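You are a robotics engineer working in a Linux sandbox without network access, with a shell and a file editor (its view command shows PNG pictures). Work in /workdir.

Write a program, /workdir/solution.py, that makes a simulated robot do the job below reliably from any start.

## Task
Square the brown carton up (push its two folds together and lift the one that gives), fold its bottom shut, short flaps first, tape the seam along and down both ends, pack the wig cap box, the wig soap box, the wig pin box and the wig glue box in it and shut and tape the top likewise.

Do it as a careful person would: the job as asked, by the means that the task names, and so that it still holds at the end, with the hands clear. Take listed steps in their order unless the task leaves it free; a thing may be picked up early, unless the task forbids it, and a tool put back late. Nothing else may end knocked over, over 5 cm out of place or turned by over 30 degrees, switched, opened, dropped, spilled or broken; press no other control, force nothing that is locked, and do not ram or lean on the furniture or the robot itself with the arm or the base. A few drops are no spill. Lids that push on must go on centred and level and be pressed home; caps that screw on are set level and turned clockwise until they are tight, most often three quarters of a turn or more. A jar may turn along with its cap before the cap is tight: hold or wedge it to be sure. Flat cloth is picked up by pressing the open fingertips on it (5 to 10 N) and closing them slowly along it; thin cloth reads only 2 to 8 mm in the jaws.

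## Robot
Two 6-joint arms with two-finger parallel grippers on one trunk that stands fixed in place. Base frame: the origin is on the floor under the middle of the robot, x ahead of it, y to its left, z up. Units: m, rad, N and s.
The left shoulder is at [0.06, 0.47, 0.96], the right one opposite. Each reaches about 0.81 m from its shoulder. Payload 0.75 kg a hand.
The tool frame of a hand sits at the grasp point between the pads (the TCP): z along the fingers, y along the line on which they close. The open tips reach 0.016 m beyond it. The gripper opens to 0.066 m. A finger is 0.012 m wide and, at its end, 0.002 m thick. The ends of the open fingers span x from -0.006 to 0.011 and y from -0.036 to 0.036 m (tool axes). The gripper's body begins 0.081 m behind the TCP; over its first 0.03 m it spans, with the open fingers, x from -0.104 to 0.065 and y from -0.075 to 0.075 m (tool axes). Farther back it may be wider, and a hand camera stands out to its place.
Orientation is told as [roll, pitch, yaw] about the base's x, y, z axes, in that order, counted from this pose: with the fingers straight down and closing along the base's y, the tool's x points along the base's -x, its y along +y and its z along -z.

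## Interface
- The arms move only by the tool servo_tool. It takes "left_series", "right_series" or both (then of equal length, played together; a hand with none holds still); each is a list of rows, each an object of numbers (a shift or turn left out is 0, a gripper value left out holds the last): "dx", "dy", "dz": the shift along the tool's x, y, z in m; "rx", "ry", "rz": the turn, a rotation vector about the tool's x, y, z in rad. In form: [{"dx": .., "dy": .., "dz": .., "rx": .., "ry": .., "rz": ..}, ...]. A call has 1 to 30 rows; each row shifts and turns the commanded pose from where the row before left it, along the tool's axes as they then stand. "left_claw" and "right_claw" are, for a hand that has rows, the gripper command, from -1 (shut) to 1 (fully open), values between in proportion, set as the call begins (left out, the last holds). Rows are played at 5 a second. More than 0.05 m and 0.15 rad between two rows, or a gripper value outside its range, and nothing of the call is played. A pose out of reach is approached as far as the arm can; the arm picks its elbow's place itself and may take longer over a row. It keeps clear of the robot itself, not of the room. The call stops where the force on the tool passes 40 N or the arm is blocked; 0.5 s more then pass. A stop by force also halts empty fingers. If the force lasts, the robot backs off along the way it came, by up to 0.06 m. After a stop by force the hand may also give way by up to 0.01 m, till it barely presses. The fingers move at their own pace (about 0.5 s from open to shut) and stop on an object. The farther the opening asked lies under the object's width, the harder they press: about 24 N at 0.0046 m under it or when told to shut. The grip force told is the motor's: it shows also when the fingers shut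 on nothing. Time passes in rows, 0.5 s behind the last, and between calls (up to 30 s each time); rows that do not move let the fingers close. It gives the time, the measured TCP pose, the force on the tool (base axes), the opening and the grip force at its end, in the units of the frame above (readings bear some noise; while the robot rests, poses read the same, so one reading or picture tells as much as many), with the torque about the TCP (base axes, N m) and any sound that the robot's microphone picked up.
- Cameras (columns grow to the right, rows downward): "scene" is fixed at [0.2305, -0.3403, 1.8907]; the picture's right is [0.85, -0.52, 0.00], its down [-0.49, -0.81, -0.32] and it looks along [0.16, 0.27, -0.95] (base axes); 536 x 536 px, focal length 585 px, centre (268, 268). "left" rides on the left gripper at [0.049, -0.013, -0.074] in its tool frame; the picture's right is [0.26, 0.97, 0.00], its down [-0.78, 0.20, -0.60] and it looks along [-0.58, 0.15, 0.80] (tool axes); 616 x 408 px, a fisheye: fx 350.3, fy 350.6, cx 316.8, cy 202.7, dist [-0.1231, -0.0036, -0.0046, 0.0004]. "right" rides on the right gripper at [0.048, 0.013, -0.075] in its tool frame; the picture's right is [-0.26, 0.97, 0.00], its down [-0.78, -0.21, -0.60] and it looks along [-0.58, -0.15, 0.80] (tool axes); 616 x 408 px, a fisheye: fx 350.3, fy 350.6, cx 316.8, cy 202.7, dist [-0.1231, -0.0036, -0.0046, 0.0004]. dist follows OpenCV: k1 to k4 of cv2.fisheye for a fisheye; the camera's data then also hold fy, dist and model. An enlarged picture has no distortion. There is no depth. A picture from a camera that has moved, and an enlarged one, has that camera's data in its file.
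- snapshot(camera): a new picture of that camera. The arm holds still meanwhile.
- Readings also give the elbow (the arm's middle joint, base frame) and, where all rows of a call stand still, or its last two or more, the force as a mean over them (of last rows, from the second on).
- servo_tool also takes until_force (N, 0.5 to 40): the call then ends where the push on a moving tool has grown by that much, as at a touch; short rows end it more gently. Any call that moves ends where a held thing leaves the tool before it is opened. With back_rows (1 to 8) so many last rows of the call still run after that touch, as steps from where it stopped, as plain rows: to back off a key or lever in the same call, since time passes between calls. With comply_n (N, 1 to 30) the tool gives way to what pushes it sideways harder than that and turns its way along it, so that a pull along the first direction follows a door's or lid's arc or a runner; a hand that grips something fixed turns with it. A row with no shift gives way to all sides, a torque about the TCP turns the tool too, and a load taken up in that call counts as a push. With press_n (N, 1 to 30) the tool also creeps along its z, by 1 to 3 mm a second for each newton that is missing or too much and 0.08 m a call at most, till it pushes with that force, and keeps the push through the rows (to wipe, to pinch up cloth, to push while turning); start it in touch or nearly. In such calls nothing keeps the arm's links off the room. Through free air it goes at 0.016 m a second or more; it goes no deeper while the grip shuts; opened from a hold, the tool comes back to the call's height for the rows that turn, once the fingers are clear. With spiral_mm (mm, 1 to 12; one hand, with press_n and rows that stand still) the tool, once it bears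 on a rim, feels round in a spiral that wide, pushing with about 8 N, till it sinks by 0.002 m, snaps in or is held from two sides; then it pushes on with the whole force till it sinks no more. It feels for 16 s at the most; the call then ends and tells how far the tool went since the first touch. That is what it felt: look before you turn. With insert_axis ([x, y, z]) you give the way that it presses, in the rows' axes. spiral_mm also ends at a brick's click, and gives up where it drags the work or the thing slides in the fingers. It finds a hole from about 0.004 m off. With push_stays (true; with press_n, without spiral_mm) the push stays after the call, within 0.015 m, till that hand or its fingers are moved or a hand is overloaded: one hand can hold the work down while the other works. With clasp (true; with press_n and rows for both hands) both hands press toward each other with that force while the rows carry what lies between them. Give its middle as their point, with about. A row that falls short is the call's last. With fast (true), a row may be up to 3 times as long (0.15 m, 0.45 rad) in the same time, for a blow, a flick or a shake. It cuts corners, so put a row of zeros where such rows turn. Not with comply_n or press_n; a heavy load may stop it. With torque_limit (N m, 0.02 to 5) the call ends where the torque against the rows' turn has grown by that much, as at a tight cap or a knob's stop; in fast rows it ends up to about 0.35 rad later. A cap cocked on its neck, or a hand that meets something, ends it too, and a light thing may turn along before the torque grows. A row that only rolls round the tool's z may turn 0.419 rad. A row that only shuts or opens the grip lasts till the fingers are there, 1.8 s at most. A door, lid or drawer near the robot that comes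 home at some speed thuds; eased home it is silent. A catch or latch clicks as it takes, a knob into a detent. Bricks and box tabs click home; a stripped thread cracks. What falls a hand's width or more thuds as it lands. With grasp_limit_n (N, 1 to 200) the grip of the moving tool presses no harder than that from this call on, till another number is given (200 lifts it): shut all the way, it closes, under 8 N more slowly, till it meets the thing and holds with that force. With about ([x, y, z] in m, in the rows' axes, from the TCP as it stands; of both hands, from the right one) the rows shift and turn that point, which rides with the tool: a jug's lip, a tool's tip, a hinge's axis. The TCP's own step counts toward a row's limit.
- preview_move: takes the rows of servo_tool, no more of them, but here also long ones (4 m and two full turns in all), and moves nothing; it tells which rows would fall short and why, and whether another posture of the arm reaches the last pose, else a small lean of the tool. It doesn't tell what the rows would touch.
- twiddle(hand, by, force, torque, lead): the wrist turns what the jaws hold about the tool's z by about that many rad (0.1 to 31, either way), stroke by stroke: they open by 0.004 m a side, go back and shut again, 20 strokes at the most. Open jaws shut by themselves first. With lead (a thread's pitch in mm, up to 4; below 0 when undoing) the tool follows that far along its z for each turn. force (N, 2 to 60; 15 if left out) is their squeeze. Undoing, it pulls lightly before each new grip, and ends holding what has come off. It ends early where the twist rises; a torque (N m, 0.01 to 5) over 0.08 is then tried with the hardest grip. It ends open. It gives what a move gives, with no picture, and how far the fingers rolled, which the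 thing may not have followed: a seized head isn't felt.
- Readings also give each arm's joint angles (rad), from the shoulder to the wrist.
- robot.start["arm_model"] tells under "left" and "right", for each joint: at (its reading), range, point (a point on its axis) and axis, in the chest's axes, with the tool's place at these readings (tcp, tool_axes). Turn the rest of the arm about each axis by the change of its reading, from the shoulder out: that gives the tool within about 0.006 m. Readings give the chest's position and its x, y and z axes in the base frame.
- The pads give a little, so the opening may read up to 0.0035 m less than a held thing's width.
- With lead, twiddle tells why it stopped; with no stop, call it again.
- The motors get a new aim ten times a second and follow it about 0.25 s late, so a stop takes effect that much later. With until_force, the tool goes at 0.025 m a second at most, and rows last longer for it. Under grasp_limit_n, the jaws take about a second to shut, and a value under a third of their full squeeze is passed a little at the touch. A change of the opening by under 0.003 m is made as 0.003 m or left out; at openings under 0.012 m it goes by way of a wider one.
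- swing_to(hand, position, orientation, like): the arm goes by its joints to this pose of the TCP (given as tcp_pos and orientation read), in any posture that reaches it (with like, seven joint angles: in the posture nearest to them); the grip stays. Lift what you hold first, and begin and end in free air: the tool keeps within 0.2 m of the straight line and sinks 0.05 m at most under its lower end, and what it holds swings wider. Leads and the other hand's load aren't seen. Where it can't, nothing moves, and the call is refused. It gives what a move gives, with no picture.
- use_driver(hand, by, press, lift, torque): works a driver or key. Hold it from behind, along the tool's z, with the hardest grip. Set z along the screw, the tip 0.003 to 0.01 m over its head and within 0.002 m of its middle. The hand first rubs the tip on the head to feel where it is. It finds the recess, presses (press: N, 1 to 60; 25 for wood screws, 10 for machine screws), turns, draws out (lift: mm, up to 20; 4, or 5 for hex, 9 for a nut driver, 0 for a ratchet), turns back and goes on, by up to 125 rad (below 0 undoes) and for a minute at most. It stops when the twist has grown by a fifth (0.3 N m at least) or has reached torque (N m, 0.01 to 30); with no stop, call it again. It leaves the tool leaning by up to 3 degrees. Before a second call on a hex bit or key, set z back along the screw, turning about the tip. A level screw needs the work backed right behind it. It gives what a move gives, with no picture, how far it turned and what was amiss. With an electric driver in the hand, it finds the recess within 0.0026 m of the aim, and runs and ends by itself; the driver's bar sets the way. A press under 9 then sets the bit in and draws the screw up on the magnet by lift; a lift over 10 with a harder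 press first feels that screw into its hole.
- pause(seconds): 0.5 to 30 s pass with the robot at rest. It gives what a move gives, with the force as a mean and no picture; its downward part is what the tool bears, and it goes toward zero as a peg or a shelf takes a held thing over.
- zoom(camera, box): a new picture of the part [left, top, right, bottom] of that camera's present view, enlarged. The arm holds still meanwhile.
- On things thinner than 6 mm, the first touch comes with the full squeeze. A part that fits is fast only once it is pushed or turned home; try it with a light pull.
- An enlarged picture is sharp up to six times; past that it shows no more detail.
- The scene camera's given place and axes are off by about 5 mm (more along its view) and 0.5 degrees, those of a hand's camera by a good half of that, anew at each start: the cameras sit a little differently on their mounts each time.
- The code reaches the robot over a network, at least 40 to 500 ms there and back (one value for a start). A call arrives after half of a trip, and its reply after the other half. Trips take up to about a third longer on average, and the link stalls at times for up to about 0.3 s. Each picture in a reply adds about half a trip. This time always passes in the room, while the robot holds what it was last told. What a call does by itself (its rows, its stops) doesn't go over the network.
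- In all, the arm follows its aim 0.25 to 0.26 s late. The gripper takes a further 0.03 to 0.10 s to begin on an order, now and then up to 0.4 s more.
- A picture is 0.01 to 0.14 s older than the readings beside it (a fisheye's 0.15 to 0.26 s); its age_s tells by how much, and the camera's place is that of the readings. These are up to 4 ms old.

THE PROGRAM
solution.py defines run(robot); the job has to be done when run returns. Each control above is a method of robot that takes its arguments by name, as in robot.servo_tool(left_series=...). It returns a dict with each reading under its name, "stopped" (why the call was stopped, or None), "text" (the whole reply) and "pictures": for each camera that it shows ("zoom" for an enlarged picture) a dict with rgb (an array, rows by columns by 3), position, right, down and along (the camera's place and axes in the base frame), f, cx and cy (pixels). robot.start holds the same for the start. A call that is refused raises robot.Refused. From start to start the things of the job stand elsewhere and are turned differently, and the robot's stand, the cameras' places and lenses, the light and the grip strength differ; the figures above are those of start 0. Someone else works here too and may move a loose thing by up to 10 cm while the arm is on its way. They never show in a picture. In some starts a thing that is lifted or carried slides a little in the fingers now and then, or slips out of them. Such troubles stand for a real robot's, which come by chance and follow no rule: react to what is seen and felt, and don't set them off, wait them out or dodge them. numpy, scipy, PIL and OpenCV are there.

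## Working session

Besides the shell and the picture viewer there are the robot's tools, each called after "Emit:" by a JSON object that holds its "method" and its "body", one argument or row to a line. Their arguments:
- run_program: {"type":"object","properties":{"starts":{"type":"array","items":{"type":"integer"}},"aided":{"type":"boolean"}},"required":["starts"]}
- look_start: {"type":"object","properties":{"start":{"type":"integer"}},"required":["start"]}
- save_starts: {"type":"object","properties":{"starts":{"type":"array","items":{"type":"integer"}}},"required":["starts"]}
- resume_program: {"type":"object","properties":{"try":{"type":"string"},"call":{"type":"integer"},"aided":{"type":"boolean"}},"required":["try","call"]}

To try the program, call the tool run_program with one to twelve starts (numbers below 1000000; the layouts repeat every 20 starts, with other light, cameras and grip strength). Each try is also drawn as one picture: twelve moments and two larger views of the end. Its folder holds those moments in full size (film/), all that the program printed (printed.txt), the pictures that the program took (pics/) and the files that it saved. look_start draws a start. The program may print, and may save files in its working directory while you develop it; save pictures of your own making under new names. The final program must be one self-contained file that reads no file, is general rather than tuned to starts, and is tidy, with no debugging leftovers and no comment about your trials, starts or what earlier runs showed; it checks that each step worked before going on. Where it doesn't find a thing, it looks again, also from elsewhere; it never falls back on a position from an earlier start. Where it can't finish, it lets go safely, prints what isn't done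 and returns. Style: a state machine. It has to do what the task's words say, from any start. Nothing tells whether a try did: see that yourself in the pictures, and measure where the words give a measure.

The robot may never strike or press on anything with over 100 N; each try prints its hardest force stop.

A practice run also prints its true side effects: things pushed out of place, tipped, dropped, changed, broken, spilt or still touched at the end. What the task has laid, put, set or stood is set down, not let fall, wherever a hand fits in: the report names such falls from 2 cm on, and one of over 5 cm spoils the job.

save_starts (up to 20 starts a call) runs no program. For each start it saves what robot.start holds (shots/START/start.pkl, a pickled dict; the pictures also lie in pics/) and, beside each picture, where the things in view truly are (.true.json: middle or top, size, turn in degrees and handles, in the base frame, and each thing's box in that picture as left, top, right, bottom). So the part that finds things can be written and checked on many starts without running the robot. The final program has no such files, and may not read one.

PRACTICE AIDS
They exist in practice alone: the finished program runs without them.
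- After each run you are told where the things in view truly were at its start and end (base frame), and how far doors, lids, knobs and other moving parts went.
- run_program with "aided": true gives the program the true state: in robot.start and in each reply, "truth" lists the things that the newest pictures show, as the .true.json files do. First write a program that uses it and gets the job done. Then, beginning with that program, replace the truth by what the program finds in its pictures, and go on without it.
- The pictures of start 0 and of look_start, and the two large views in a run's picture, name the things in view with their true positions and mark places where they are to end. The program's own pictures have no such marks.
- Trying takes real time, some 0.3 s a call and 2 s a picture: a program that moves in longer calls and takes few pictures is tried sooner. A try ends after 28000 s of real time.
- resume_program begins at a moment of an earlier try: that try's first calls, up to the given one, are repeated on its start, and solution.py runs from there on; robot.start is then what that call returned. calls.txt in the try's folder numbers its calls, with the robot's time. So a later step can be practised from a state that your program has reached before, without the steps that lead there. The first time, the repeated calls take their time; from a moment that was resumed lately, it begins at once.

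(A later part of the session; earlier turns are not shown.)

```bash
cd /workdir && cat src/c_carton.py src/d_plan.py src/m_hands.py
```

```text
# ---------------------------------------------------------------- the carton

LENGTH, WIDTH, HEIGHT, FLAP, CARD = 0.22, 0.15, 0.101, 0.076, 0.0035
WALLS = ("front", "left", "back", "right")
ENDS = {"lower": -1.0, "upper": 1.0}
FLAPS = [(wall, end) for end in ENDS for wall in WALLS]


class Carton:
    """Pose and shape. Its x runs along the seams to the left, its y from front to back wall, its z along the tube."""

    def __init__(self, T, corner=np.pi / 2, flaps=(0,) * 8):
        self.T, self.corner, self.flaps = T, corner, np.array(flaps, float)

    def at(self, T):
        return Carton(T, self.corner, self.flaps)

    def folded(self, walls, angle):
        """The same carton with the upper flaps of some walls at another angle."""
        flaps = self.flaps.copy()
        flaps[[FLAPS.index((wall, "upper")) for wall in walls]] = angle
        return Carton(self.T, self.corner, flaps)

    def flipped(self):
        """The same carton, told with its two ends swapped."""
        return Carton(self.T @ np.diag([1.0, -1, -1, 1]), np.pi - self.corner, self.flaps[[6, 5, 4, 7, 2, 1, 0, 3]])

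    def panels(self):
        """By name: a frame at the middle (x along the hinge, z out of the carton) and the half sizes."""
        slant = np.array([-np.cos(self.corner), np.sin(self.corner), 0])
        found = {}
        for wall, along, middle, size, half in (("front", X, -slant * WIDTH / 2, LENGTH, HEIGHT / 2),
                                                ("left", slant, X * LENGTH / 2, WIDTH, HEIGHT / 2 - CARD),
                                                ("back", -X, slant * WIDTH / 2, LENGTH, HEIGHT / 2),
                                                ("right", -slant, -X * LENGTH / 2, WIDTH, HEIGHT / 2 - CARD)):
            out = np.array([along[1], -along[0], 0])
            middle = middle + out * CARD / 2
            found[wall] = self.T @ pose(middle, np.array([along, Z, out]).T), np.array([size / 2, half, CARD / 2])
            for end, s in ENDS.items():
                angle = self.flaps[FLAPS.index((wall, end))]
                reach = s * Z * np.cos(angle) - out * np.sin(angle)
                axes = np.array([s * along, reach, out * np.cos(angle) + s * Z * np.sin(angle)]).T
                found[wall, end] = (self.T @ pose(middle + s * half * Z + reach * FLAP / 2, axes),
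                                    np.array([size / 2 - 0.001, FLAP / 2, CARD / 2]))
        return found

    def blocks(self, but=()):
        return [panel for name, panel in self.panels().items() if name not in but]

    def corners(self):
        signs = np.array([(i, j, k) for i in (-1, 1) for j in (-1, 1) for k in (-1, 1)])
        return np.concatenate([apply(T, signs * half) for T, half in self.blocks()])

    def on_table(self, R, place, lift=0.0):
        """The same carton turned to these axes, its middle over a place and its lowest edge on the table."""
        low = self.at(pose(R=R)).corners()[:, 2].min()
        return self.at(pose([place[0], place[1], TABLE + lift - low], R))

    def on_flap(self, wall, r, off=0.0):
        """A point on the outside of an upper flap, this far from the middle of its hinge."""
        return apply(self.panels()[wall, "upper"][0], [0, r - FLAP / 2, CARD / 2 + off])




# ---------------------------------------------------------------- keeping clear

def hand_balls(hand, width):
    """The hand as balls (x, y, z, radius) in its tool frame; the fingertips come first."""
    balls = []
    for back in (3, 11, 20, 30, 42, 55, 68, 80):
        radius, half = min(2.5 + 0.1 * back, 9), min(5.3 + 0.27 * back, 27)
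        across = 500 * width + min(1 + 0.44 * back, 27) - radius
        balls += [(x * (half - radius), s * across, back, radius) for s in (-1, 1) for x in (-1, 1)]
    balls += [(x, y, 102, 13) for x in (-8, 8) for y in np.linspace(-63, 63, 8)]
    balls += [(52, -13 * SIDE[hand], 95, 16), (34, -13 * SIDE[hand], 108, 12), (-42, 0, 140, 15)]
    balls += [(x, y, back, 16) for x in (-70, -90) for y in (-10, 10) for back in (133, 146)]
    balls += [(0, 0, back, 32) for back in (132, 160, 188, 216)]
    return np.array(balls) * [0.001, 0.001, -0.001, 0.001] + [0, 0, TIP, 0]


FINGERTIPS = 16


def arm_balls(hand, q, T, shape):
    """Centres and radii of hand and forearm for a row of postures."""
    lean = q[:, 1] + q[:, 2]
    fore = np.stack([np.cos(q[:, 0]) * np.sin(lean), np.sin(q[:, 0]) * np.sin(lean), np.cos(lean)], -1)
    wrist = T[:, :3, 3] - HAND * T[:, :3, 2]
    links = wrist[:, None] - fore[:, None] * np.linspace(0.04, FOREARM, 6)[:, None]
    centres = np.einsum("nij,bj->nbi", T[:, :3, :3], shape[:, :3]) + T[:, None, :3, 3]
    return np.concatenate([centres, links], 1), np.r_[shape[:, 3], np.full(6, 0.035)]


def distances(points, blocks):
    """How far each point lies from the nearest of some blocks, given as (frame, half sizes)."""
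    if not blocks:
        return np.full(points.shape[:-1], np.inf)
    frames, halves = np.array([b[0] for b in blocks]), np.array([b[1] for b in blocks])
    axes = frames[:, :3, :3].transpose(1, 0, 2).reshape(3, -1)
    origins = np.einsum("mi,mij->mj", frames[:, :3, 3], frames[:, :3, :3])
    beyond = np.abs((points @ axes).reshape(*points.shape[:-1], -1, 3) - origins) - halves
    return (np.linalg.norm(np.maximum(beyond, 0), axis=-1) + np.minimum(beyond.max(-1), 0)).min(-1)


def block(low, high):
    low, high = np.array(low, float), np.array(high, float)
    return pose((low + high) / 2), (high - low) / 2


TRUNK = [block((-0.4, -0.7, 0.3), (0.16, 0.7, 0.89))]
TABLE_TOP = block((-1, -2, 0), (2, 2, TABLE))


def postures(hand, T):
    """Joint angles for a row of poses: with the wrist bent one way, and bent the other."""
    w = T[:, :3, 3] - HAND * T[:, :3, 2] - shoulder(hand)
    upper, bend = np.hypot(UPPER, ELBOW_SET), np.arctan2(ELBOW_SET, UPPER)
    cosine = ((w * w).sum(1) - upper ** 2 - FOREARM ** 2) / (2 * upper * FOREARM)
    elbow = np.arccos(np.clip(cosine, -1, 1))
    lean = np.arctan2(np.hypot(w[:, 0], w[:, 1]), w[:, 2])
    lean -= np.arctan2(FOREARM * np.sin(elbow), upper + FOREARM * np.cos(elbow))
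    arm = [np.arctan2(w[:, 1], w[:, 0]), lean - bend, elbow + bend - np.maximum(cosine - 1, 0)]
    fore = Rotation.from_euler("ZY", np.column_stack([arm[0], lean + elbow])).as_matrix()
    M = fore.transpose(0, 2, 1) @ T[:, :3, :3]
    return [np.column_stack(arm + [np.arctan2(s * M[:, 1, 2], s * M[:, 0, 2]), s * np.arccos(np.clip(M[:, 2, 2], -1, 1)),
                                   np.arctan2(s * M[:, 2, 1], -s * M[:, 2, 0])]) for s in (1, -1)]


def strain(q):
    """A cost for a row of postures; from 100 on they can't be gone through."""
    ends = np.minimum(q - Q_LOW, Q_HIGH - q).min()
    elbow, wrist = q[:, 2].min() - STRETCHED, np.abs(q[:, 4]).min()
    jump = np.abs(np.diff(q, axis=0)).max() if len(q) > 1 else 0
    lack = max(0.08 - ends, 0.04 - elbow, 0.15 - wrist, jump - 1.2)
    return (100 + 100 * lack if lack > 0 else 0) + sum(
        weight * max(0, 1 - value / ample) ** 2 for weight, value, ample in ((4, ends, 0.5), (6, elbow, 0.6), (5, wrist, 0.6)))


def dense(path, step=0.02, turn=0.15):
    """A path with poses filled in, and for each of them the number of the nearest given pose."""
    poses, numbers = [path[0]], [0]
    for i, (A, B) in enumerate(zip(path, path[1:])):
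        far, angle = gap(A, B)
        count = int(max(far / step, angle / turn)) + 1
        poses += [blend(A, B, (k + 1) / count) for k in range(count)]
        numbers += [i + round((k + 1) / count) for k in range(count)]
    return np.array(poses), np.array(numbers)


def arm_blocks(hand, q, width):
    """An arm as blocks, for the other one to keep clear of."""
    T = forward(hand, q)
    parts = [((0, 0, 17), (11, 500 * width + 10, 18)), ((0, 0, 62), (26, 500 * width + 26, 27)), ((0, 0, 102), (21, 76, 13)),
             ((45, -13 * SIDE[hand], 100), (22, 16, 20)), ((-68, 0, 139), (38, 26, 22)), ((0, 0, 180), (32, 32, 68))]
    blocks = [(T @ pose(np.array(at) * [0.001, 0.001, -0.001] + TIP * Z), np.array(half) / 1000) for at, half in parts]
    fore = rot(Z, q[0]) @ rot(Y, q[1] + q[2])
    return blocks + [(pose(T[:3, 3] - HAND * T[:3, 2] - fore[:, 2] * FOREARM / 2, fore), np.array([0.035, 0.035, 0.18]))]


def gaps(hand, q, T, shape, blocks, skip=0):
    """The least gap between the arm and the blocks in each of some postures."""
    centres, radii = arm_balls(hand, q, T, shape)
    return (distances(centres[:, skip:], blocks) - radii[skip:]).min(1)


def tight(room_left, ample):
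    return 8 * max(0, 1 - room_left / ample) ** 2


class Way:
    """A path for one hand, with the joint angles that go with it and its cost."""

    def __init__(self, hand, key, path, q, cost):
        self.hand, self.key, self.path, self.q, self.cost = hand, key, path, q, cost
        self.gap = self.graze = np.inf


def choose(hand, options, shape, fixed, scenes=None, near=None, ample=0.02):
    """The best of some paths, given as (key, cost, poses).

    scenes gives, for a key, two lists of blocks for each pose: those to keep clear of, and those that the fingertips work on.
    """
    ways = []
    for key, cost, path in options:
        for q in postures(hand, np.array(path)):
            away = 0 if near is None else 0.2 * np.abs(q[0] - near)[3:].sum()
            ways.append(Way(hand, key, path, q, cost + strain(q) + away))
    ways.sort(key=lambda way: way.cost)
    best = None
    for way in ways:
        if best is not None and way.cost >= best.cost:
            break
        T, bare = np.array(way.path), way.cost
        way.gap = min(gaps(hand, way.q, T, shape, fixed).min(), gaps(hand, way.q, T, shape, [TABLE_TOP], 2 * FINGERTIPS).min())
        way.cost = bare + tight(way.gap, ample)
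        for i, (avoided, touched) in list(enumerate(scenes(way.key) if scenes else []))[::-1]:
            if best is not None and way.cost >= best.cost:
                break
            way.gap = min(way.gap, gaps(hand, way.q[i:i + 1], T[i:i + 1], shape, avoided)[0])
            way.graze = min(way.graze, gaps(hand, way.q[i:i + 1], T[i:i + 1], shape, touched, FINGERTIPS)[0])
            way.cost = bare + tight(way.gap, ample) + tight(way.graze + 0.004, 0.012) / 2
        if best is None or way.cost < best.cost:
            best = way
    return best


def detours(hand, start, goal, shape, blocks):
    """Ways from one posture to another: straight away, a swing by the joints, and straight in; the best first."""
    def straight(q, rise, inward):
        T = forward(hand, q)
        back = unit((shoulder(hand) - T[:3, 3]) * [1, 1, 0])
        poses, postures_on_it = dense([T, shifted(T, rise * Z + inward * back)])[0], [q]
        for P in poses[1:]:
            postures_on_it.append(inverse(hand, P, postures_on_it[-1]))
        Q = np.array(postures_on_it)
        if rise + inward == 0:
            return 0, q
        clear = gaps(hand, Q, poses, shape, blocks)
        stuck = min(room(p) for p in Q[1:]) < 0.02 or np.abs(np.diff(Q, axis=0)).max() > 0.4
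        return 0.6 + 4 * (rise + inward) + 100 * stuck + 3 * tight(clear[1:].min() + 0.002, min(max(clear[0], 0.004), 0.02)), Q[-1]

    def swung(*through):
        cost = 0
        for a, b in zip(through, through[1:]):
            Q = np.linspace(a, b, int(np.abs(b - a).max() / 0.08) + 2)
            T = np.array([forward(hand, q) for q in Q])
            chord = np.linspace(T[0, :3, 3], T[-1, :3, 3], len(T))
            strays = np.linalg.norm(T[:, :3, 3] - chord, axis=1).max() > 0.18 or T[:, 2, 3].min() < chord[:, 2].min() - 0.04
            cost += 0.5 + 50 * strays + 3 * tight(gaps(hand, Q, T, shape, blocks).min(), 0.045)
        return cost

    steps = ((0, 0), (0.04, 0), (0.08, 0.03), (0.14, 0.08), (0.2, 0.12), (0.03, 0.08), (0.08, 0.16), (0.3, 0.15))
    outs, ins = ([straight(q, *step) for step in steps] for q in (start, goal))
    found = []
    for cost, a, b in sorted(((c + d, a, b) for c, a in outs for d, b in ins), key=lambda way: way[0]):
        if found and cost + 0.5 > min(way[0] for way in found) + 0.5:
            break
        found.append((cost + swung(a, b), [a, b]))
        if found[-1][0] > cost + 2:
            middle = np.r_[0.6 * (a[0] + b[0]) / 2, -0.5, 1.7, (a[3:] + b[3:]) / 2]
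            found.append((cost + swung(a, middle, b), [a, middle, b]))
    return sorted(found, key=lambda way: way[0])


# ---------------------------------------------------------------- the work place

def tip_pose(tip, R, edge=0.0):
    """The tool pose that puts the middle of the fingertips, or an edge of them, at a point."""
    return pose(tip - R @ [edge, 0, TIP], R)


def other(hand):
    return HANDS[hand == "left"]


class Bench:
    """The robot with what it knows of the things round it."""

    def __init__(self, robot):
        self.robot, self.body = robot, Body(robot)
        self.things, self.carton = {}, None
        self.loads = {hand: np.zeros((0, 4)) for hand in HANDS}

    def shape(self, hand, width=None):
        return np.r_[hand_balls(hand, self.body[hand].width if width is None else width), self.loads[hand]]

    def fixed(self, but=()):
        return TRUNK + [thing for name, thing in self.things.items() if name not in but]

    def arm(self, hand):
        return arm_blocks(hand, self.body[hand].joints, self.body[hand].width)

    def travel(self, hand, q, width=None):
        """Bring a hand to a posture, round all that is known to be in the way."""
        arm = self.body[hand]
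        blocks = self.fixed() + [TABLE_TOP] + self.arm(other(hand)) + (self.carton.blocks() if self.carton else [])
        shape = self.shape(hand, max(arm.width, width or 0))
        start = arm.joints if arm.q is None else arm.q
        for cost, through in detours(hand, start, q, shape, blocks)[:3]:
            self.note("travel", hand, round(cost, 1), len(through))
            if cost > 60:
                break
            try:
                if through[0] is not start:
                    self.body.move(0.2, **{hand: forward(hand, through[0])})
                for posture in through[1:]:
                    self.body.swing(hand, forward(hand, posture), posture)
            except self.robot.Refused:
                self.note("refused")
                start = arm.q
                continue
            claws = {} if width is None else {hand: width}
            if through[-1] is not q or claws:
                self.body.move(0.15, claws, **{hand: forward(hand, q)})
            return
        raise Trouble("the %s hand finds no free way" % hand)

    def enter(self, way, width=None):
        self.note(way.hand, way.key, "cost %.1f gap %.0f graze %.0f" % (way.cost, way.gap * 1000, way.graze * 1000), way.q[0].round(2), way.q[-1].round(2))
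        if way.cost > 100:
            raise Trouble("the %s hand can't get at its work" % way.hand)
        self.travel(way.hand, way.q[0], width)

    def park(self, hand):
        """Take a hand out of the way of the work."""
        q = np.array([-0.15 * SIDE[hand] * -1, -0.55, 1.9, 0, 1.3, 0])
        self.travel(hand, q)

    def note(self, *words):
        pass
```

```bash
cd /workdir && cat src/p_flaps.py src/q_tape.py; cat exp/e9.py exp/t10.py exp/t11.py
```

```text
# ---------------------------------------------------------------- turning the carton up and folding its flaps

SEAM = rad(40)
HANGING = rad(62)


def standing(heading):
    return rot(Z, heading)


class Folder(Bench):

    def turn_up(self, place):
        """Pinch the upper one of the near flaps, swing the lying carton under it and tip it onto its far flaps."""
        k = self.carton
        hinge, foot = np.array([0, (WIDTH + CARD) / 2, -HEIGHT / 2]), np.array([0, -WIDTH / 2 - CARD, HEIGHT / 2 + FLAP])
        turn = wrap(SEAM - np.arctan2(k.T[1, 0], k.T[0, 0]))
        stood = k.on_table(rot(Z, turn) @ k.T[:3, :3] @ rot(X, np.pi / 2), place)

        def rolled(angle, lift):
            share = np.clip(angle / HANGING, 0, 1)
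            R = rot(Z, turn * share) @ k.T[:3, :3] @ rot(X, angle)
            edge = apply(k.T, foot) * (1 - share) + apply(stood.T, foot) * share
            return pose(edge - R @ foot + lift * Z, R)

        def grip(T, bend, slant, flip, along, depth=0.026, aside=0.0, back=0.0):
            R = rot(X, bend) @ rot(Y, -slant) @ aim(Z, flip * Y)
            return T @ tip_pose(hinge + along * X + rot(X, bend) @ [0, aside, depth - FLAP] - back * R[:, 2], R)

        def path(pitch, *hold):
            open_at = k.T @ pose(rot(X, pitch) @ [0, 0, FLAP] - FLAP * Z)
            swing = [grip(rolled(s * HANGING, 0.025 * min(3 * s, 1)), pitch + s * (rad(30) - pitch), *hold) for s in np.linspace(0, 1, 8)]
            tip = [grip(rolled(rad(a), lift), rad(bend), *hold) for a, bend, lift in ((72, 24, 0.008), (81, 15, 0.002), (90, 5, -0.002))]
            return ([grip(open_at, pitch, *hold, 0.03, 0.016, back) for back in (0.06, 0)] + swing + tip
                    + [grip(stood.T, rad(5), *hold, back=0.06)])

        keys = [(pitch, slant, flip, along) for pitch in rad([10, 20, 30, 38]) for slant in rad([-45, -30, -15, 0, 15, 30, 45])
                for flip in (1, -1) for along in (-0.04, 0, 0.04)]
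        options = [(key, ((key[0] - rad(15)) / rad(12)) ** 2 + (key[1] / rad(45)) ** 2 + (key[3] / 0.05) ** 2, path(*key)) for key in keys]
        scene = [(k.blocks(but=[("back", "lower")]), [])] * 2
        way = min((choose(hand, options, hand_balls(hand, 0.05), self.fixed(), lambda key: scene, self.body[hand].joints, 0.015)
                   for hand in HANDS), key=lambda way: way.cost)
        hand = way.hand
        self.park(other(hand))
        self.enter(way, 0.06)
        self.body.move(0.06, **{hand: way.path[1]})
        self.body.move(0.03, {hand: 0.0}, rows=4, **{hand: way.path[2]})
        self.note("pinched", self.body[hand].width)
        self.body.move(0.12, **{hand: way.path[3:-4]})
        self.check("hanging")
        self.body.move(0.08, **{hand: way.path[-4:-1]})
        self.check("down")
        self.body.grip(**{hand: 0.03})
        self.body.move(0.08, **{hand: way.path[-1]})
        self.carton = stood.flipped()

    def pair(self, walls, stages, variants, shared):
        """Plan both hands pushing two facing flaps; stages are (flap angle, reach from the hinge, stand-off)."""
        states = [self.carton.folded(walls.values(), angle) for angle, _, _ in stages]
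        best = None
        for cost, offset in shared:
            ways = {}
            for hand in ("right", "left"):
                wall = walls[hand]
                tips = [k.on_flap(wall, r, off) + k.T[:3, :3] @ offset for k, (_, r, off) in zip(states, stages)]
                options = [(key, price, [tip_pose(tip, self.carton.T[:3, :3] @ R) for tip, R in zip(tips, axes)])
                           for key, price, axes in variants[hand]]
                mate = [arm_blocks("right", q, 0) for q in ways["right"].q] if ways else [[]] * len(states)
                mine = [(wall, "upper"), wall]
                near = [(w, "upper") for w in WALLS if k_flat(states[-1], w)]
                scene = [(k.blocks(but=mine + near) + blocks, [k.panels()[name] for name in mine]) for k, blocks in zip(states, mate)]
                ways[hand] = choose(hand, options, hand_balls(hand, 0), self.fixed(), lambda key: scene, self.body[hand].joints)
            total = cost + sum(way.cost for way in ways.values())
            if best is None or total < best[0]:
                best = total, ways
        return best[1]

    def press(self, ways, walls, angles, force, seconds):
        """Run both hands along their ways against the flaps, keep them there for a while and come back."""
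        for way in ways.values():
            self.enter(way, 0.0)
        self.body.move(0.1, **{hand: way.path[1:3] for hand, way in ways.items()})
        pushes = {hand: [-force * self.carton.folded([wall], a).panels()[wall, "upper"][0][:3, 2] for a in angles[3:]]
                  for hand, wall in walls.items()}
        self.body.move(0.07, push=pushes, **{hand: way.path[3:] for hand, way in ways.items()})
        self.check("pushed")
        if angles[-1] > np.pi / 2:
            self.body.settle(*HANDS, within=0.004, tries=1)
            self.check("settled")
        self.robot.pause(seconds=seconds)
        self.check("held")
        away = {hand: 0.045 * Z + 0.03 * self.carton.panels()[wall][0][:3, 2] for hand, wall in walls.items()}
        self.body.move(0.12, push={hand: 0 * Z for hand in HANDS},
                       **{hand: way.path[:3:-1] + [shifted(way.path[4], away[hand])] for hand, way in ways.items()})

    def fold_short(self):
        """Push both short flaps far past level and keep them there, so that they spring back to about level."""
        angles = rad([-5, -5, 0, 20, 40, 60, 80, 100, 120, 140, 157])
        stages = [(a, np.interp(a, rad([90, 130]), [0.055, 0.044]), 0.002) for a in angles]
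        stages[:2] = [(angles[0], 0.115, 0.03), (angles[0], 0.055, 0.025)]
        leans = np.interp(angles, rad([0, 90, 130, 160]), rad([35, 20, 8, -2]))
        variants = {hand: [((tilt, flip), 0, [rot(X, rad(tilt)) @ aim(-Z * np.cos(a) - SIDE[hand] * X * np.sin(a), flip * X) for a in leans])
                           for tilt in (-30, -20, -10, 0, 10, 20, 30) for flip in (1, -1)] for hand in HANDS}
        walls = {"left": "left", "right": "right"}
        ways = self.pair(walls, stages, variants, [((s / 0.04) ** 2, s * Y) for s in (-0.04, -0.02, 0, 0.02, 0.04)])
        self.press(ways, walls, angles, 3.0, 8)
        self.carton = self.carton.folded(walls.values(), rad(92))

    def fold_long(self):
        """Push both long flaps down flat; let go, they stand like a low roof."""
        angles = rad([-10, -10, 0, 15, 30, 45, 60, 75, 90])
        stages = [(a, 0.056, 0.002) for a in angles]
        stages[:2] = [(angles[0], 0.12, 0.03), (angles[0], 0.056, 0.025)]
        stages[-1] = (angles[-1], 0.056, -0.001)
        variants = {hand: [((out, along, spin), (along / 60) ** 2,
                            [rot(X, -SIDE[hand] * rad(out + extra)) @ rot(Y, rad(along)) @ DOWN @ rot(Z, rad(spin))
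                             for extra in np.interp(angles, rad([0, 90]), [15, 0])])
                           for out in (0, 12, 24, 36) for along in (-40, -20, 0, 20, 40) for spin in (0, 90, 180, 270)] for hand in HANDS}
        walls = {"left": "back", "right": "front"}
        ways = self.pair(walls, stages, variants, [((s / 0.04) ** 2, s * X) for s in (-0.04, 0)])
        self.press(ways, walls, angles, 3.5, 3)
        self.carton = self.carton.folded(walls.values(), rad(52))


def k_flat(k, wall):
    return wall in ("front", "back") and k.flaps[FLAPS.index((wall, "upper"))] > 1 or wall in ("left", "right") and k.flaps[4] > 1




# ---------------------------------------------------------------- the tape gun

ROLLER, ROLLER_RADIUS = np.array([0.1415, -0.0505, 0.003]), 0.012
PINCHED = np.array([-0.095, -0.0175, 0.004])
PIVOT = rad(130)
GUN_WEIGHT = 3.0
HALF = LENGTH / 2 + CARD
GUN_BALLS = np.array([(141.5, -50.5, z, 12) for z in (-17, 0, 17)] + [(x, -17.5, 0, 17) for x in (-137, -110, -80, -50)]
                     + [(37 + 32 * np.cos(a), 9 + 32 * np.sin(a), z, 22) for a in np.arange(8) * np.pi / 4 for z in (-7, 7)]
                     + [(105, -30, z, 16) for z in (-13, 13)]) / 1000


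def gun_hold(pivot):
    """The tool in the gun's frame, once the gun has swung this far between the fingertips."""
    return pose(PINCHED, rot(Y, -pivot) @ DOWN) @ pose((0.004 - TIP) * Z)


def gun_on(roller, lean):
    """The gun in a seam's frame (x the way of taping, z up), its handle leaning ahead of the roller."""
    R = rot(Y, lean) @ np.column_stack([-Z, -X, Y])
    return pose(roller - R @ ROLLER, R)


def seam_frame(k):
    return k.T @ pose((HEIGHT / 2 + CARD) * Z, rot(Z, np.pi))


class Taper(Folder):

    def carry(self, hold):
        self.hold = hold
        self.loads["left"] = np.zeros((0, 4)) if hold is None else np.c_[apply(inv(hold), GUN_BALLS[:, :3]), GUN_BALLS[:, 3]]

    def fetch_gun(self, G):
        """Pinch the handle from above, lift it till the gun hangs, and let it swing to its working angle."""
        grasp = G @ gun_hold(0)
        self.things.pop("red tape gun", None)
        way = choose("left", [(0, 0, [shifted(grasp, 0.07 * Z), grasp])], hand_balls("left", 0.05), self.fixed(), None, self.body["left"].joints)
        self.enter(way, 0.05)
        self.body.move(0.08, left=grasp)
        self.body.settle("left")
        self.body.grip(limit=200, left=0.0)
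        self.gcheck("gripped")
        foot, ahead = apply(G, ROLLER), G[:3, 0]
        reach = (ROLLER - PINCHED)[0]
        lift = [pose(apply(G, PINCHED) + reach * (np.sin(a) * Z + 0.6 * (1 - np.cos(a)) * ahead) + 0.03 * (a / 1.5) ** 4 * Z,
                     rot(G[:3, 1], -(PIVOT - np.pi / 2) * (a / 1.5) ** 2) @ grasp[:3, :3]) @ pose((0.004 - TIP) * Z) for a in np.linspace(0, 1.5, 7)[1:]]
        self.body.move(0.12, push={"left": [GUN_WEIGHT * Z] * len(lift)}, left=lift)
        self.gcheck("lifted")
        self.body.grip(rows=8, limit=10, left=0.0)
        self.gcheck("loose")
        self.body.grip(limit=200, left=0.0)
        self.carry(gun_hold(PIVOT))

    def hold_flaps(self, along=0.07):
        """Press both long flaps flat with the open fingertips of the right hand."""
        S = seam_frame(self.carton)
        options = []
        for lean in (25, 35, 45):
            for flip in (1, -1):
                R = rot(Y, rad(lean)) @ aim(-Z, flip * Y)
                options.append(((lean, flip), ((lean - 35) / 20) ** 2, [S @ tip_pose(along * X + z * Z, R, 0.005 * np.sign(-R[2, 0])) for z in (0.075, 0.04, 0.0)]))
        way = choose("right", options, hand_balls("right", 0.052), self.fixed(), None, self.body["right"].joints)
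        self.enter(way, 0.052)
        self.body.move(0.06, push={"right": [0 * Z, -9 * Z]}, right=[way.path[1], shifted(way.path[2], 0.005 * Z)])
        return way
def run(robot):
    b, _ = begin(robot); robot = b.robot
    k = cstat(b, quiet=True)
    def hand(side, p, e, t, lean=0):
        along = -side * t * np.cos(rad(e)) - Z * np.sin(rad(e))
        return tip_pose(p, rot(t, rad(-lean)) @ aim(along, side * np.cross(t, Z)), -0.005)
    c = k.T[:3, 3].copy(); c[2] = TABLE; t = unit(k.T[:3, 0] * [1, 1, 0])
    b.swing('left', hand(1, c + 0.21 * t + 0.15 * Z, 70, t, 15), LIKE)
    b.swing('right', hand(-1, c - 0.2 * t + 0.15 * Z, 60, t), LIKE)
    robot.snapshot(camera='scene')
    L = lambda dy, z, e=71, lean=15: hand(1, c + (0.185 + dy) * t + z * Z, e, t, lean)
    Rr = lambda dy, z, e=60: hand(-1, c + (-0.185 + dy) * t + z * Z, e, t)
    h, F = 0.0035, 18
    b.move(left=[L(0.02, 0.03), L(0.015, 0.014)], right=[Rr(-0.02, 0.03), Rr(-0.018, 0.016)], claws=dict(left=0, right=0))
    zl = b.touch('left', -Z, 0.03, 0.008)[2, 3] - L(0, 0)[2, 3]
    zr = b.touch('right', -Z, 0.03, 0.008)[2, 3] - Rr(0, 0)[2, 3]
    b.move(0.03, left=L(0.012, zl), right=Rr(-0.015, zr + h))
    b.move(0.03, left=L(-0.008, zl), right=Rr(0.008, zr + h))
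    yl, yr = -0.008 + b['left'].miss() @ t, 0.008 + b['right'].miss() @ t
    log('zl %.1f zr %.1f yl %.1f yr %.1f' % (zl * 1e3, zr * 1e3, yl * 1e3, yr * 1e3))
    for hnd in HANDS: b[hnd].goal = shifted(b[hnd].goal, t * (b[hnd].miss() @ t)); b[hnd].q = inverse(hnd, b[hnd].goal, b[hnd].q); b[hnd].lead[:] = 0
    b.move(rows=4, left=b['left'].goal, right=b['right'].goal, push=dict(left=-F * t - 5 * Z, right=F * t)); cstat(b, 'pressed')
    def at(a, th):
        s = np.interp(a, (0, 20, 85), (0, 0, 0.09)); w, th_ = rad(a - th), rad(th)
        A = np.array([0.22 * (np.cos(th_) - 1) - s, 0.22 * np.sin(th_)]); C = np.array([0.15 * (1 - np.cos(w)) - s, 0.15 * np.sin(w) - 0.005])
        el, er, lean = np.interp(a, (25, 90), (71, 42)), np.interp(a, (25, 90, 160), (60, 52, 35)), np.interp(a, (25, 90), (15, 5))
        return L(yl + A[0], zl + A[1], el, lean), Rr(yr + C[0], zr + h + C[1], er)
    def go(a, th, F, sp=0.04, tell=False):
        l, r = at(a, th); edge = lambda T: apply(T, (-0.005, 0, TIP)); u = unit(edge(l) - edge(r))
        b.move(sp, left=l, right=r, push=dict(left=-F * u - 5 * Z * (a < 25), right=F * u))
        d = np.linalg.norm(edge(b['left'].at) - yl * t - (zl - 0.0035) * Z - edge(b['right'].at) + yr * t + (zr + h - 0.0087) * Z)
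        if not tell: cstat(b, quiet=True); return
        cstat(b, 'a %d (felt %.1f)' % (a, np.degrees(np.arccos(np.clip((d * d - 0.22 ** 2 - 0.15 ** 2) / 0.066, -1, 1)))))
    for a, th, F in ((11, 0, 18), (20, 0, 13), (30, 0, 10), (45, 2, 7), (60, 4, 6), (75, 6, 5), (90, 9, 4)):
        go(a, th, F, 0.02 if a < 25 else 0.04)
    for a in (101, 112, 122, 129): go(a, max(9, a - 90), 4, 0.05, a > 120)
    go(131, 41, 5, 0.04, True)
    for _ in range(3): robot.pause(seconds=5); cstat(b)
    for a in (120, 108, 96, 88): go(a, max(0, a - 88), 1, 0.05, a < 100)
    l0, r0 = b['left'].goal, b['right'].goal
    b.move(0.04, left=shifted(l0, 0.02 * t + 0.005 * Z), right=shifted(r0, -0.04 * t + 0.01 * Z)); cstat(b, 'released')
    b.move(left=shifted(l0, 0.04 * t + 0.1 * Z), right=shifted(r0, -0.06 * t + 0.03 * Z))
    for _ in range(2): robot.pause(seconds=5); cstat(b)
    shot(b, 's', c + 0.05 * Z, 0.3); robot.snapshot(camera='scene')
    checkpoint(b, 'square', (c, t, zl, zr, carton_truth(robot).T))
def run(robot):
    j = dev(Taper)(robot); b = j.body; r = j.robot
    j.true_carton('start')
    G = gun_truth(r); j.G0 = G
    j.park('right')
    j.fetch_gun(G)
    b.grip(limit=21, left=0.0)
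    spot = apply(G, [0.0, -0.04, 0]); spot[2] = TABLE + 0.004 + ROLLER_RADIUS
    S = pose(spot, np.column_stack([-G[:3, 1], -G[:3, 0] * -1, Z]))
    log(np.linalg.det(S[:3, :3]))
    stand = S @ gun_on(np.zeros(3), rad(14)); W = GUN_WEIGHT * Z
    b.move(0.1, left=shifted(stand, 0.02 * Z) @ j.hold); j.gcheck('above')
    b.move(0.04, left=shifted(stand, -0.003 * Z) @ j.hold, push=dict(left=0 * Z)); j.gcheck('standing')
    b.grip(rows=3, left=0.0255); j.gcheck('open')
    H = pose([0.046, 0, 0]) @ j.hold
    b.move(0.06, left=shifted(stand, -0.003 * Z) @ H); j.gcheck('slid')
    shot(b, 's', spot + 0.1 * Z, 0.2); r.snapshot(camera='scene')
    b.grip(limit=21, rows=6, left=0.0); j.gcheck('shut')
    j.carry(H)
    b.move(0.08, left=shifted(stand, 0.04 * Z) @ H, push=dict(left=W)); j.gcheck('lifted')
    shot(b, 'l', cam='left'); r.snapshot(camera='scene')
    j.save('gun')
def run(robot):
    j = dev(Taper)(robot); b = j.body; r = j.robot
    S = seam_frame(j.carton); t, n = S[:3, 0], S[:3, 1]; E = HALF + ROLLER_RADIUS; W = GUN_WEIGHT * Z
    r.snapshot(camera='scene')
    off = np.zeros(3)
    P = lambda s, z, lean=0: S @ gun_on(np.array([s, 0, z]) - off, rad(lean)) @ j.hold
    def go(s, z, lean, Ft, Fz, sp=0.05):
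        b.move(sp, left=P(s, z, lean), push=dict(left=W + Ft * t - Fz * Z), rows=2); G = j.gcheck('%d,%d,%d F%g,%g' % (s * 1000, z * 1000, lean, Ft, Fz))
        return 'rip' in str(b.reply.get('heard'))
    def look(tag, at=-0.1):
        shot(b, 's', S[:3, 3] + at * t, 0.14); r.snapshot(camera='scene'); j.check('')
    j.hold_flaps()
    way = choose('left', [(0, 0, [P(-E - 0.04, -0.04), P(0, 0.012), P(E, 0.012, 25), P(E, -0.05, 60)])], j.shape('left'), j.fixed(), None, b['left'].joints)
    j.enter(way); r.snapshot(camera='scene')
    go(-E - 0.03, -0.05, 0, 0, 0)
    off[:] = apply(inv(S) @ gun_now(j), ROLLER) - [-E - 0.03, 0, -0.05]; log('off', off)
    shot(b, 'r', cam='right'); r.snapshot(camera='scene')
    j.save('ready')
    for d in np.arange(0.006, 0.06, 0.006):
        if go(-E + d, -0.05, 0, min(4, d * 200), 0): break
    d += 0.004
    go(-E + d, -0.005, 0, 4, 0, 0.03)
    go(-E + d - 0.004, 0.018, 0, 2, 0); go(-E + d + 0.002, 0.016, 0, 1, 3); go(-0.075, 0.012, 0, 0, 8); go(-0.045, 0.012, 0, 0, 8)
    lane = [(S @ pose([0.1, 0, 0.15]), np.array([0.25, 0.032, 0.15]))]
    up = shifted(b['right'].goal, 0.03 * Z)
    options = []
    for out in (20, 30, 40, 50):
        for ahead in (0, 15, 30, 45):
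            for spin in range(0, 360, 45):
                R = rot(Y, rad(ahead)) @ rot(X, rad(-out)) @ DOWN @ rot(Z, rad(spin))
                side = S @ tip_pose(np.array([0.06, 0.058, 0.0]), R)
                options.append(((out, ahead, spin), (out / 50) ** 2 + (ahead / 60) ** 2, [shifted(side, 0.03 * Z), side]))
    way = choose('right', options, hand_balls('right', 0), j.fixed() + lane, None, b['right'].joints, 0.03)
    b.move(0.08, right=up, push=dict(right=0 * Z))
    b.move(0.12, right=way.path[0], claws=dict(right=0.0))
    b.move(0.05, right=shifted(way.path[1], 0.004 * Z), push=dict(right=-8 * Z))
    go(0.1, 0.012, 8, 0, 8)
    j.save('corner')
    go(0.115, 0.018, 30, 0, 0, 0.1); go(0.14, 0.018, 62, 0, 0, 0.1); go(0.14, -0.028, 62, 0, 0)
    shot(b, 'r', cam='right'); r.snapshot(camera='scene')
    for d in np.arange(0.0, 0.05, 0.006):
        if go(E - d, -0.028, 62, -min(4, d * 200), 0): break
    go(E - d - 0.004, -0.03, 62, -4, 0); go(E - d - 0.008, -0.032, 62, -4, 0)
    go(E - d - 0.006, -0.035, 52, -4, 0, 0.1); go(E - d - 0.004, -0.035, 44, -4, 0)
    go(0.16, -0.03, 30, 0, 0, 0.1); go(0.16, 0.03, 10, 0, 0, 0.1); go(0.12, 0.12, 0, 0, 0, 0.1)
    b.move(0.08, right=shifted(b['right'].goal, 0.06 * Z), push=dict(right=0 * Z)); j.check('right off')
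    b.move(0.15, left=P(-0.02, 0.1, 0))
    j.save('taped')
    V = S @ tip_pose(np.array([0.2, 0.0, 0.03]), rot(Y, rad(35)) @ aim(-Z, -Y))
    b.move(right=V, claws=dict(right=JAW)); shot(b, 'r', cam='right'); j.check('')
```

```bash
cd /workdir && cat exp/dev.py exp/dev2.py tools/mk.py tools/last.sh tools/hist.py tools/lay.py tools/rect.py; ls runs | tail -20
```

```text
# ---- DEV
import pickle, time, base64, zlib
np.set_printoptions(precision=4, suppress=True, linewidth=200)
LOG = open('log.txt', 'w')
BODY = []
def log(*a):
    print(*a, file=LOG); LOG.flush()
KNOWN = ('time', 'tcp_pos', 'orientation', 'contact_force', 'mean force', 'wrist_torque', 'grip_width', 'grip_force', 'joint angles', '_elbow', "z of", 'chest position', 'chest axes', 'taken', 'stops so far')
class Spy:
    def __init__(self, robot, n=0):
        self.r = robot; self.start = robot.start; self.n = n; self.Refused = robot.Refused
        self.truth = {}; self.hist = []; self.t = 0; self.see(robot.start); self.shots = []
    def see(self, r):
        self.t = r.get('time', self.t)
        self.fresh = {t['name'].replace('brown carton ', ''): t for t in r.get('truth', [])}
        self.truth.update(self.fresh)
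    def __getattr__(self, k):
        f = getattr(self.r, k)
        def g(**kw):
            r = f(**kw); self.n += 1; self.see(r)
            extra = [l for l in r['text'].split('\n') if not l.split(':')[0].endswith(KNOWN) and 'of its own' not in l]
            if extra: log('  .. call', self.n, k, extra)
            arms = {h: dict(BODY[0][h].__dict__) for h in HANDS} if BODY else None
            with open('hist.pkl', 'ab') as o: pickle.dump((self.n, k, {a: b for a, b in r.items() if a not in ('pictures',)}, arms), o)
            return r
        return g
def flaps(robot):
    return ' '.join('%s=%.4g' % (''.join(w[0] for w in k.split()), v['now']) for k, v in sorted(robot.fresh.items()) if 'now' in v and not (k in ('back wall', 'right wall') and 'left wall' in robot.fresh) and (abs(v['now']) > 0.6))
def thing(robot, k):
    t = robot.truth.get(k)
    return None if t is None else '%s%s y%s t%s' % ('' if k in robot.fresh else 'OLD', t.get('centre', t.get('top')), t.get('yaw'), t.get('tilt'))
def status(b, tag=''):
    r = b.robot
    I = lambda v: ','.join('%d' % round(x) for x in v)
    log('[%d t%.0f] %s' % (r.n, r.t, tag), ' '.join('%s %s m %s F %s w%.0f' % (h[0].upper(), I(b[h].at[:3, 3] * 1000), I(b[h].miss() * 1000), I(b[h].force), b[h].width * 1000) for h in HANDS if b[h].goal is not None), '|', flaps(r), thing(r, 'brown carton') or '')
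def shot(b, name, at=None, size=0.25, cam='scene'):
    from PIL import Image, ImageDraw
    r = b.robot
    if at is None:
        p = r.snapshot(camera=cam)['pictures'][cam]
    else:
        c = SCENE; d = np.array(at) - c['position']; z = d @ c['along']
        u, v = c['cx'] + c['f'] * (d @ c['right']) / z, c['cy'] + c['f'] * (d @ c['down']) / z; h = min(size * c['f'] / z, 267)
        u, v = np.clip(u, h, 536 - h), np.clip(v, h, 536 - h)
        p = r.zoom(camera='scene', box=[int(u - h), int(v - h), int(u + h), int(v + h)])['pictures']['zoom']
    Image.fromarray(p['rgb']).save('s%03d_%s.png' % (r.n, name))
    return p
def checkpoint(b, name, extra=None):
    pickle.dump(dict(n=b.robot.n, arms={h: b[h].__dict__ for h in HANDS}, scene={k: v for k, v in SCENE.items() if k != 'rgb'}, extra=extra, truth=b.robot.truth), open('ck_%s.pkl' % name, 'wb'))
    log('== checkpoint', name, b.robot.n)
def begin(robot):
    global SCENE
    if CK is None:
        b = Body(Spy(robot)); SCENE = robot.start['pictures']['scene']; BODY.append(b); return b, None
    ck = pickle.loads(zlib.decompress(base64.b64decode(CK)))
    b = Body.__new__(Body); b.robot = Spy(robot, ck['n']); b.arms = {h: Arm(h) for h in HANDS}
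    for h in HANDS: b[h].__dict__.update(ck['arms'][h])
    SCENE = ck['scene']; b.robot.truth = {**ck['truth'], **b.robot.truth}
    BODY.append(b)
    return b, ck['extra']
def gun_truth(robot, hint=None):
    t = robot.truth['red tape gun']; c = np.array(t['centre']); d = np.array(t['handles'][0]) - c
    if hint is None: return pose(c, rot(Z, rad(t['yaw'])))
    def f(v):
        R = rot(v) @ hint
        return np.r_[(R @ [-0.0935, -0.0175, 0] - d) / 0.001, (np.degrees(np.arccos(np.clip(R[2, 2], -1, 1))) - t['tilt']) / 0.5, (R[:, 1] - hint[:, 1]) * 3]
    return pose(c, rot(least_squares(f, np.zeros(3)).x) @ hint)
def gstat(b, tag, hand='left', quiet=False):
    t = b.robot.truth['red tape gun']; A = b[hand].at; d = unit(np.array(t['centre']) - t['handles'][0]); y = A[:3, 1]
    x = unit(d - y * (d @ y)); G = gun_truth(b.robot, np.column_stack([x, y, np.cross(x, y)])); T = inv(A) @ G
    gx, gy = T[:3, 0], T[:3, 1]
    if not quiet: status(b, tag)
    log('     gun%s tcp-in-gun %s pivot %.0f play %.1f twist %.1f roller %s foot %.3f grip %.0f' % ('' if 'red tape gun' in b.robot.fresh else ' OLD', (inv(T)[:3, 3] * 1000).round(), np.degrees(np.arctan2(gx[2], -gx[0])), np.degrees(np.arcsin(gx[1])), np.degrees(np.arcsin(T[1, 2])), (apply(G, [0.1415, -0.0505, 0.003]) * 1000).round(), t['foot_top_z'][0], b.reply[hand + '_grip_force']))
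    return G
HOLD = pose([-0.106, -0.0175, -0.006], np.column_stack([-Z, Y, X]))
def gun_at(p, beta, t, n=Z):
    c, s = np.cos(rad(beta)), np.sin(rad(beta)); x, y = -(c * t + s * n), c * n - s * t
    R = np.column_stack([x, y, np.cross(x, y)])
    return pose(p - R @ ROLLER, R) @ HOLD
LIKE = np.array([0, 0, 1.5, 0, 1.5, 0])
LAST = [None]
def carton_truth(robot, guess=None):
    F = robot.fresh; flaps = np.zeros(8); corner = None
    SIM = dict(lower='bottom', upper='top')
    for i, (w, e) in enumerate(FLAPS):
        t = robot.truth.get('%s %s flap' % (w, SIM[e]))
        if t: flaps[i] = rad(t['now'])
    for src in (robot.truth, F):
        for k in ('back wall', 'right wall', 'left wall'):
            if k in src: corner = rad(180 - src[k]['now'] if k == 'back wall' else src[k]['now'])
    guess = guess if guess is not None else LAST[0].T if LAST[0] is not None else pose([0.45, 0.1, 0.75], np.column_stack([Y, Z, X]))
    def make(v): return Carton(pose(guess[:3, 3] + v[:3], rot(v[3:]) @ guess[:3, :3]), corner, flaps)
    def f(v):
        c = make(v); r = [v * 1e-4]
        for k, (T, half) in c.panels().items():
            name = 'brown carton' if k == 'front' else k + ' wall' if isinstance(k, str) else '%s %s flap' % (k[0], SIM[k[1]])
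            if name in F:
                r.append(T[:3, 3] - F[name]['centre'])
                if 'pivot' in F[name] and not isinstance(k, str): r.append(T[:3, 3] - T[:3, 1] * FLAP / 2 - F[name]['pivot'])
        return np.concatenate(r)
    s = least_squares(f, np.zeros(6)); c = make(s.x); c.err = np.abs(s.fun).max(); LAST[0] = c
    return c
def cstat(b, tag='', quiet=False):
    c = carton_truth(b.robot); I = lambda v: ','.join('%d' % round(x) for x in v); R = c.T[:3, :3]
    if not quiet:
        r = b.robot; log('[%d t%.0f] %s' % (r.n, r.t, tag), ' '.join('%s %s m %s F %s w%.0f' % (h[0].upper(), I(b[h].at[:3, 3] * 1000), I(b[h].miss() * 1000), I(b[h].force), b[h].width * 1000) for h in HANDS if b[h].goal is not None))
    log('     carton %s ex az%.0f el%.0f ez %s corner %.1f bottom %s top %s (err %.0f n%d)' % (I(c.T[:3, 3] * 1000), np.degrees(np.arctan2(R[1, 0], R[0, 0])), np.degrees(np.arcsin(R[2, 0])), I(R[:, 2] * 100), np.degrees(c.corner), I(np.degrees(c.flaps[:4])), I(np.degrees(c.flaps[4:])), c.err * 1000, sum('flap' in k or 'wall' in k for k in b.robot.fresh)))
    return c
def statics(robot):
    out = {}
    for k, t in robot.truth.items():
        if k.startswith('wig') or 'tray' in k or k == 'red tape gun':
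            if abs(t['centre'][2] - 0.76) < 0.03: out[k] = (pose(t['centre'], rot(Z, rad(t['yaw']))), np.array(t['size']) / 2)
    return out
def dev(cls):
    class Dev(cls):
        def __init__(self, robot):
            b, extra = begin(robot)
            cls.__init__(self, b.robot) if CK is None else None
            self.robot, self.body = b.robot, b
            if isinstance(extra, dict):
                state = dict(extra); LAST[0] = Carton(state.pop('LAST'))
                if state.get('carton') is not None: state['carton'] = Carton(*state['carton'])
                self.__dict__.update(state)
            else:
                self.things, self.carton, self.loads = statics(b.robot), None, {hand: np.zeros((0, 4)) for hand in HANDS}
                if extra is not None: LAST[0] = Carton(extra[-1] if isinstance(extra, tuple) else extra)
        def note(self, *w): log('   ', *w)
        def check(self, tag): return cstat(self.body, tag)
        def true_carton(self, tag='', snap=True):
            if snap: self.robot.snapshot(camera='scene')
            if LAST[0] is not None and self.carton is not None:
                cands = [self.carton.T @ np.diag(d) for d in ([1., 1, 1, 1], [1., -1, -1, 1], [-1., -1, 1, 1], [-1., 1, -1, 1])]
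                fits = [carton_truth(self.robot, T) for T in cands]; LAST[0] = min(fits, key=lambda c: c.err)
            k = cstat(self.body, tag)
            if k.T[2, 2] < -0.7: k = k.flipped()
            if k.T[:3, 0] @ [0.6, 0.8, 0] < 0: k = Carton(k.T @ np.diag([-1., -1, 1, 1]), k.corner, k.flaps[[2, 3, 0, 1, 6, 7, 4, 5]])
            self.carton = k
            return k
        def save(self, name):
            state = {k: v for k, v in self.__dict__.items() if k not in ('robot', 'body')}
            if self.carton is not None: state['carton'] = (self.carton.T, self.carton.corner, self.carton.flaps)
            checkpoint(self.body, name, dict(state, LAST=LAST[0].T if LAST[0] is not None else pose()))
        def shot(self, name='s', size=0.25):
            shot(self.body, name, self.carton.T[:3, 3] + 0.04 * Z, size); self.robot.snapshot(camera='scene')
    return Dev
def gun_now(j, hand='left'):
    b = j.body; t = b.robot.truth['red tape gun']; A = b[hand].at; d = unit(np.array(t['centre']) - t['handles'][0]); y = A[:3, 1]
    x = unit(d - y * (d @ y)); return gun_truth(b.robot, np.column_stack([x, y, np.cross(x, y)]))
def gcheck(j, tag):
    b = j.body; G = gun_now(j); T = inv(b['left'].at) @ G; I = lambda v: ','.join('%d' % round(x) for x in v)
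    S = seam_frame(j.carton); L = inv(S) @ G
    log('[%d t%.0f] %s' % (b.robot.n, b.robot.t, tag), ' '.join('%s m %s F %s w%.1f' % (h[0].upper(), I(S[:3, :3].T @ b[h].miss() * 1000), I(S[:3, :3].T @ b[h].force), b[h].width * 1000) for h in HANDS),
        '| gun%s pinch %s pivot %.0f play %.1f roller %s lean %.0f axis %s' % ('' if 'red tape gun' in b.robot.fresh else ' OLD', I(apply(inv(T), [0, 0, TIP - 0.004]) * 1000), np.degrees(np.arctan2(T[2, 0], -T[0, 0])), np.degrees(np.arcsin(T[1, 0])),
        I(apply(L, ROLLER) * 1000), np.degrees(np.arctan2(-L[0, 0], -L[2, 0])), I(L[:3, 2] * 57.3)))
    return G
Taper.gcheck = gcheck
# usage: mk.py EXPFILE [RUN CKNAME]
import sys,glob,base64,zlib,pickle
src=''.join(open(f).read() for f in sorted(glob.glob('src/[a-y]_*.py')))
ck='None'
if len(sys.argv)>2:
    run=glob.glob('runs/%s*'%sys.argv[2])[0]
    raw=open('%s/ck_%s.pkl'%(run,sys.argv[3]),'rb').read()
    ck=repr(base64.b64encode(zlib.compress(raw)).decode())
    print('resume',run,'call',pickle.loads(raw)['n'])
out=src+open('exp/dev.py').read()+open('exp/dev2.py').read()+'CK = %s\n'%ck+open(sys.argv[1]).read()
compile(out,'solution.py','exec')
open('solution.py','w').write(out)
#!/bin/bash
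# print log of the last run and build a montage of its dev shots
d=$(ls -d runs/* | tail -1); [ -n "$1" ] && d=$(ls -d runs/$1* | tail -1)
echo $d; cut -c1-260 $d/log.txt | tail -${N:-70}
python3 -c "from PIL import Image; Image.new(\"RGB\",(8,8)).save(\"/tmp/m.png\")"
fs=$(ls $d/s[0-9]*.png 2>/dev/null); [ -n "$fs" ] && python3 tools/mont.py /tmp/m.png ${C:-4} ${W:-420} $fs
import pickle,glob
exec(open('/workdir/src/a_base.py').read()); exec(open('/workdir/src/b_arms.py').read())
np.set_printoptions(precision=3,suppress=True,linewidth=200)
def hist(run):
    out=[]
    with open(sorted(glob.glob('/workdir/runs/%s*'%run))[-1]+'/hist.pkl','rb') as f:
        while True:
            try: out.append(pickle.load(f))
            except EOFError: return out
def jac(h,q):
    T=forward(h,q);J=np.zeros((6,6))
    for i in range(6):
        d=np.zeros(6);d[i]=1e-5;U=forward(h,q+d)
        J[:3,i]=(U-T)[:3,3]/1e-5;J[3:,i]=rotvec(U[:3,:3]@T[:3,:3].T)/1e-5
    return J
import json,glob,pickle,numpy as np
def things(s):
    T={}
    for f in glob.glob('/workdir/shots/%d/pics/*.true.json'%s):
        d=json.load(open(f))
        for t in (d if isinstance(d,list) else d['things']): T[t['name']]=t
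    return T
def root(T):
    for k,off in (('brown carton',[0,0,0]),('brown carton back wall',[0,.15,0]),('brown carton front top flap',[-.089,0,0]),('brown carton back top flap',[-.089,.15,0]),('brown carton back bottom flap',[.089,.15,0])):
        if k in T: return np.array(T[k]['centre'])+off
if __name__=='__main__':
  for s in range(20):
    T=things(s); c=root(T)
    g=T.get('red tape gun'); bx=[T[k] for k in T if k.startswith('wig')]
    print(s, c[:2].round(3), 'gun',(np.array(g['centre'])-c)[:2].round(3),g['yaw'], ' '.join('%s(%d,%d,%d)'%(b['name'][4],*((np.array(b['centre'])-c)[:2]*1000),int(b['yaw'])) for b in sorted(bx,key=lambda b:b['centre'][0])), [(k,((np.array(T[k]['centre'])-c)[:2]*1000).round().tolist(),T[k]['yaw']) for k in T if 'carton' not in k and 'wig' not in k and 'gun' not in k and 'packing' not in k])
import json,numpy as np,cv2
from PIL import Image
def load(p):
    c=json.load(open(p.replace('.png','.json')))
    for k in('position','right','down','along'): c[k]=np.array(c[k])
    c['rgb']=np.array(Image.open(p).convert('RGB')); return c
def proj(c,P):
    d=np.asarray(P,float)-c['position']
    x,y,z=d@c['right'],d@c['down'],d@c['along']
    if c.get('model')=='fisheye':
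        r=np.hypot(x,y)+1e-12; t=np.arctan2(r,z); k=c['dist']
        td=t*(1+k[0]*t**2+k[1]*t**4+k[2]*t**6+k[3]*t**8)
        return np.stack([c['cx']+c['f']*td*x/r,c['cy']+c['fy']*td*y/r],-1)
    return np.stack([c['cx']+c['f']*x/z,c['cy']+c.get('fy',c['f'])*y/z],-1)
def ray(c,u,v):
    x,y=(u-c['cx'])/c['f'],(v-c['cy'])/c.get('fy',c['f'])
    if c.get('model')=='fisheye':
        td=np.hypot(x,y);t=td;k=c['dist']
        for _ in range(30): t=td/(1+k[0]*t**2+k[1]*t**4+k[2]*t**6+k[3]*t**8)
        d=np.sin(t)*(x*c['right']+y*c['down'])/max(td,1e-9)+np.cos(t)*c['along']
    else: d=x*c['right']+y*c['down']+c['along']
    return d/np.linalg.norm(d)
def hit(c,u,v,z):
    d=ray(c,u,v); return c['position']+d*(z-c['position'][2])/d[2]
def plan(c,o,ex,ey,W,H,res):
    u,v=np.meshgrid(np.arange(W)-W/2,np.arange(H)-H/2)
    P=np.array(o)+u[...,None]*res*np.array(ex)-v[...,None]*res*np.array(ey)
    m=proj(c,P).astype(np.float32)-0.5
    return cv2.remap(c['rgb'],m[...,0],m[...,1],cv2.INTER_CUBIC)
def grid(im,res,step=0.01):
    H,W=im.shape[:2]; o=im.copy()
    for k in range(-60,61):
        x=int(round(W/2+k*step/res)); y=int(round(H/2-k*step/res))
        col=(255,255,255) if k%5 else (0,255,255)
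        cv2.line(o,(x,0),(x,H),col,1); cv2.line(o,(0,y),(W,y),col,1)
    o=cv2.addWeighted(o,0.25,im,0.75,0)
    for k in range(-60,61,5):
        x=int(round(W/2+k*step/res)); y=int(round(H/2-k*step/res))
        cv2.putText(o,str(int(round(k*step*1000))),(x+2,12),0,0.4,(0,0,255)); cv2.putText(o,str(int(round(k*step*1000))),(2,y-2),0,0.4,(0,0,255))
    return o
042_start9
043_start9
044_start9
045_start9
046_start9
047_start9
048_start9
049_start9
050_start9
051_start9
052_start9
053_start9
054_start9
055_start9
056_start9
057_start9
058_start9
059_start9
060_start9
061_start9
```

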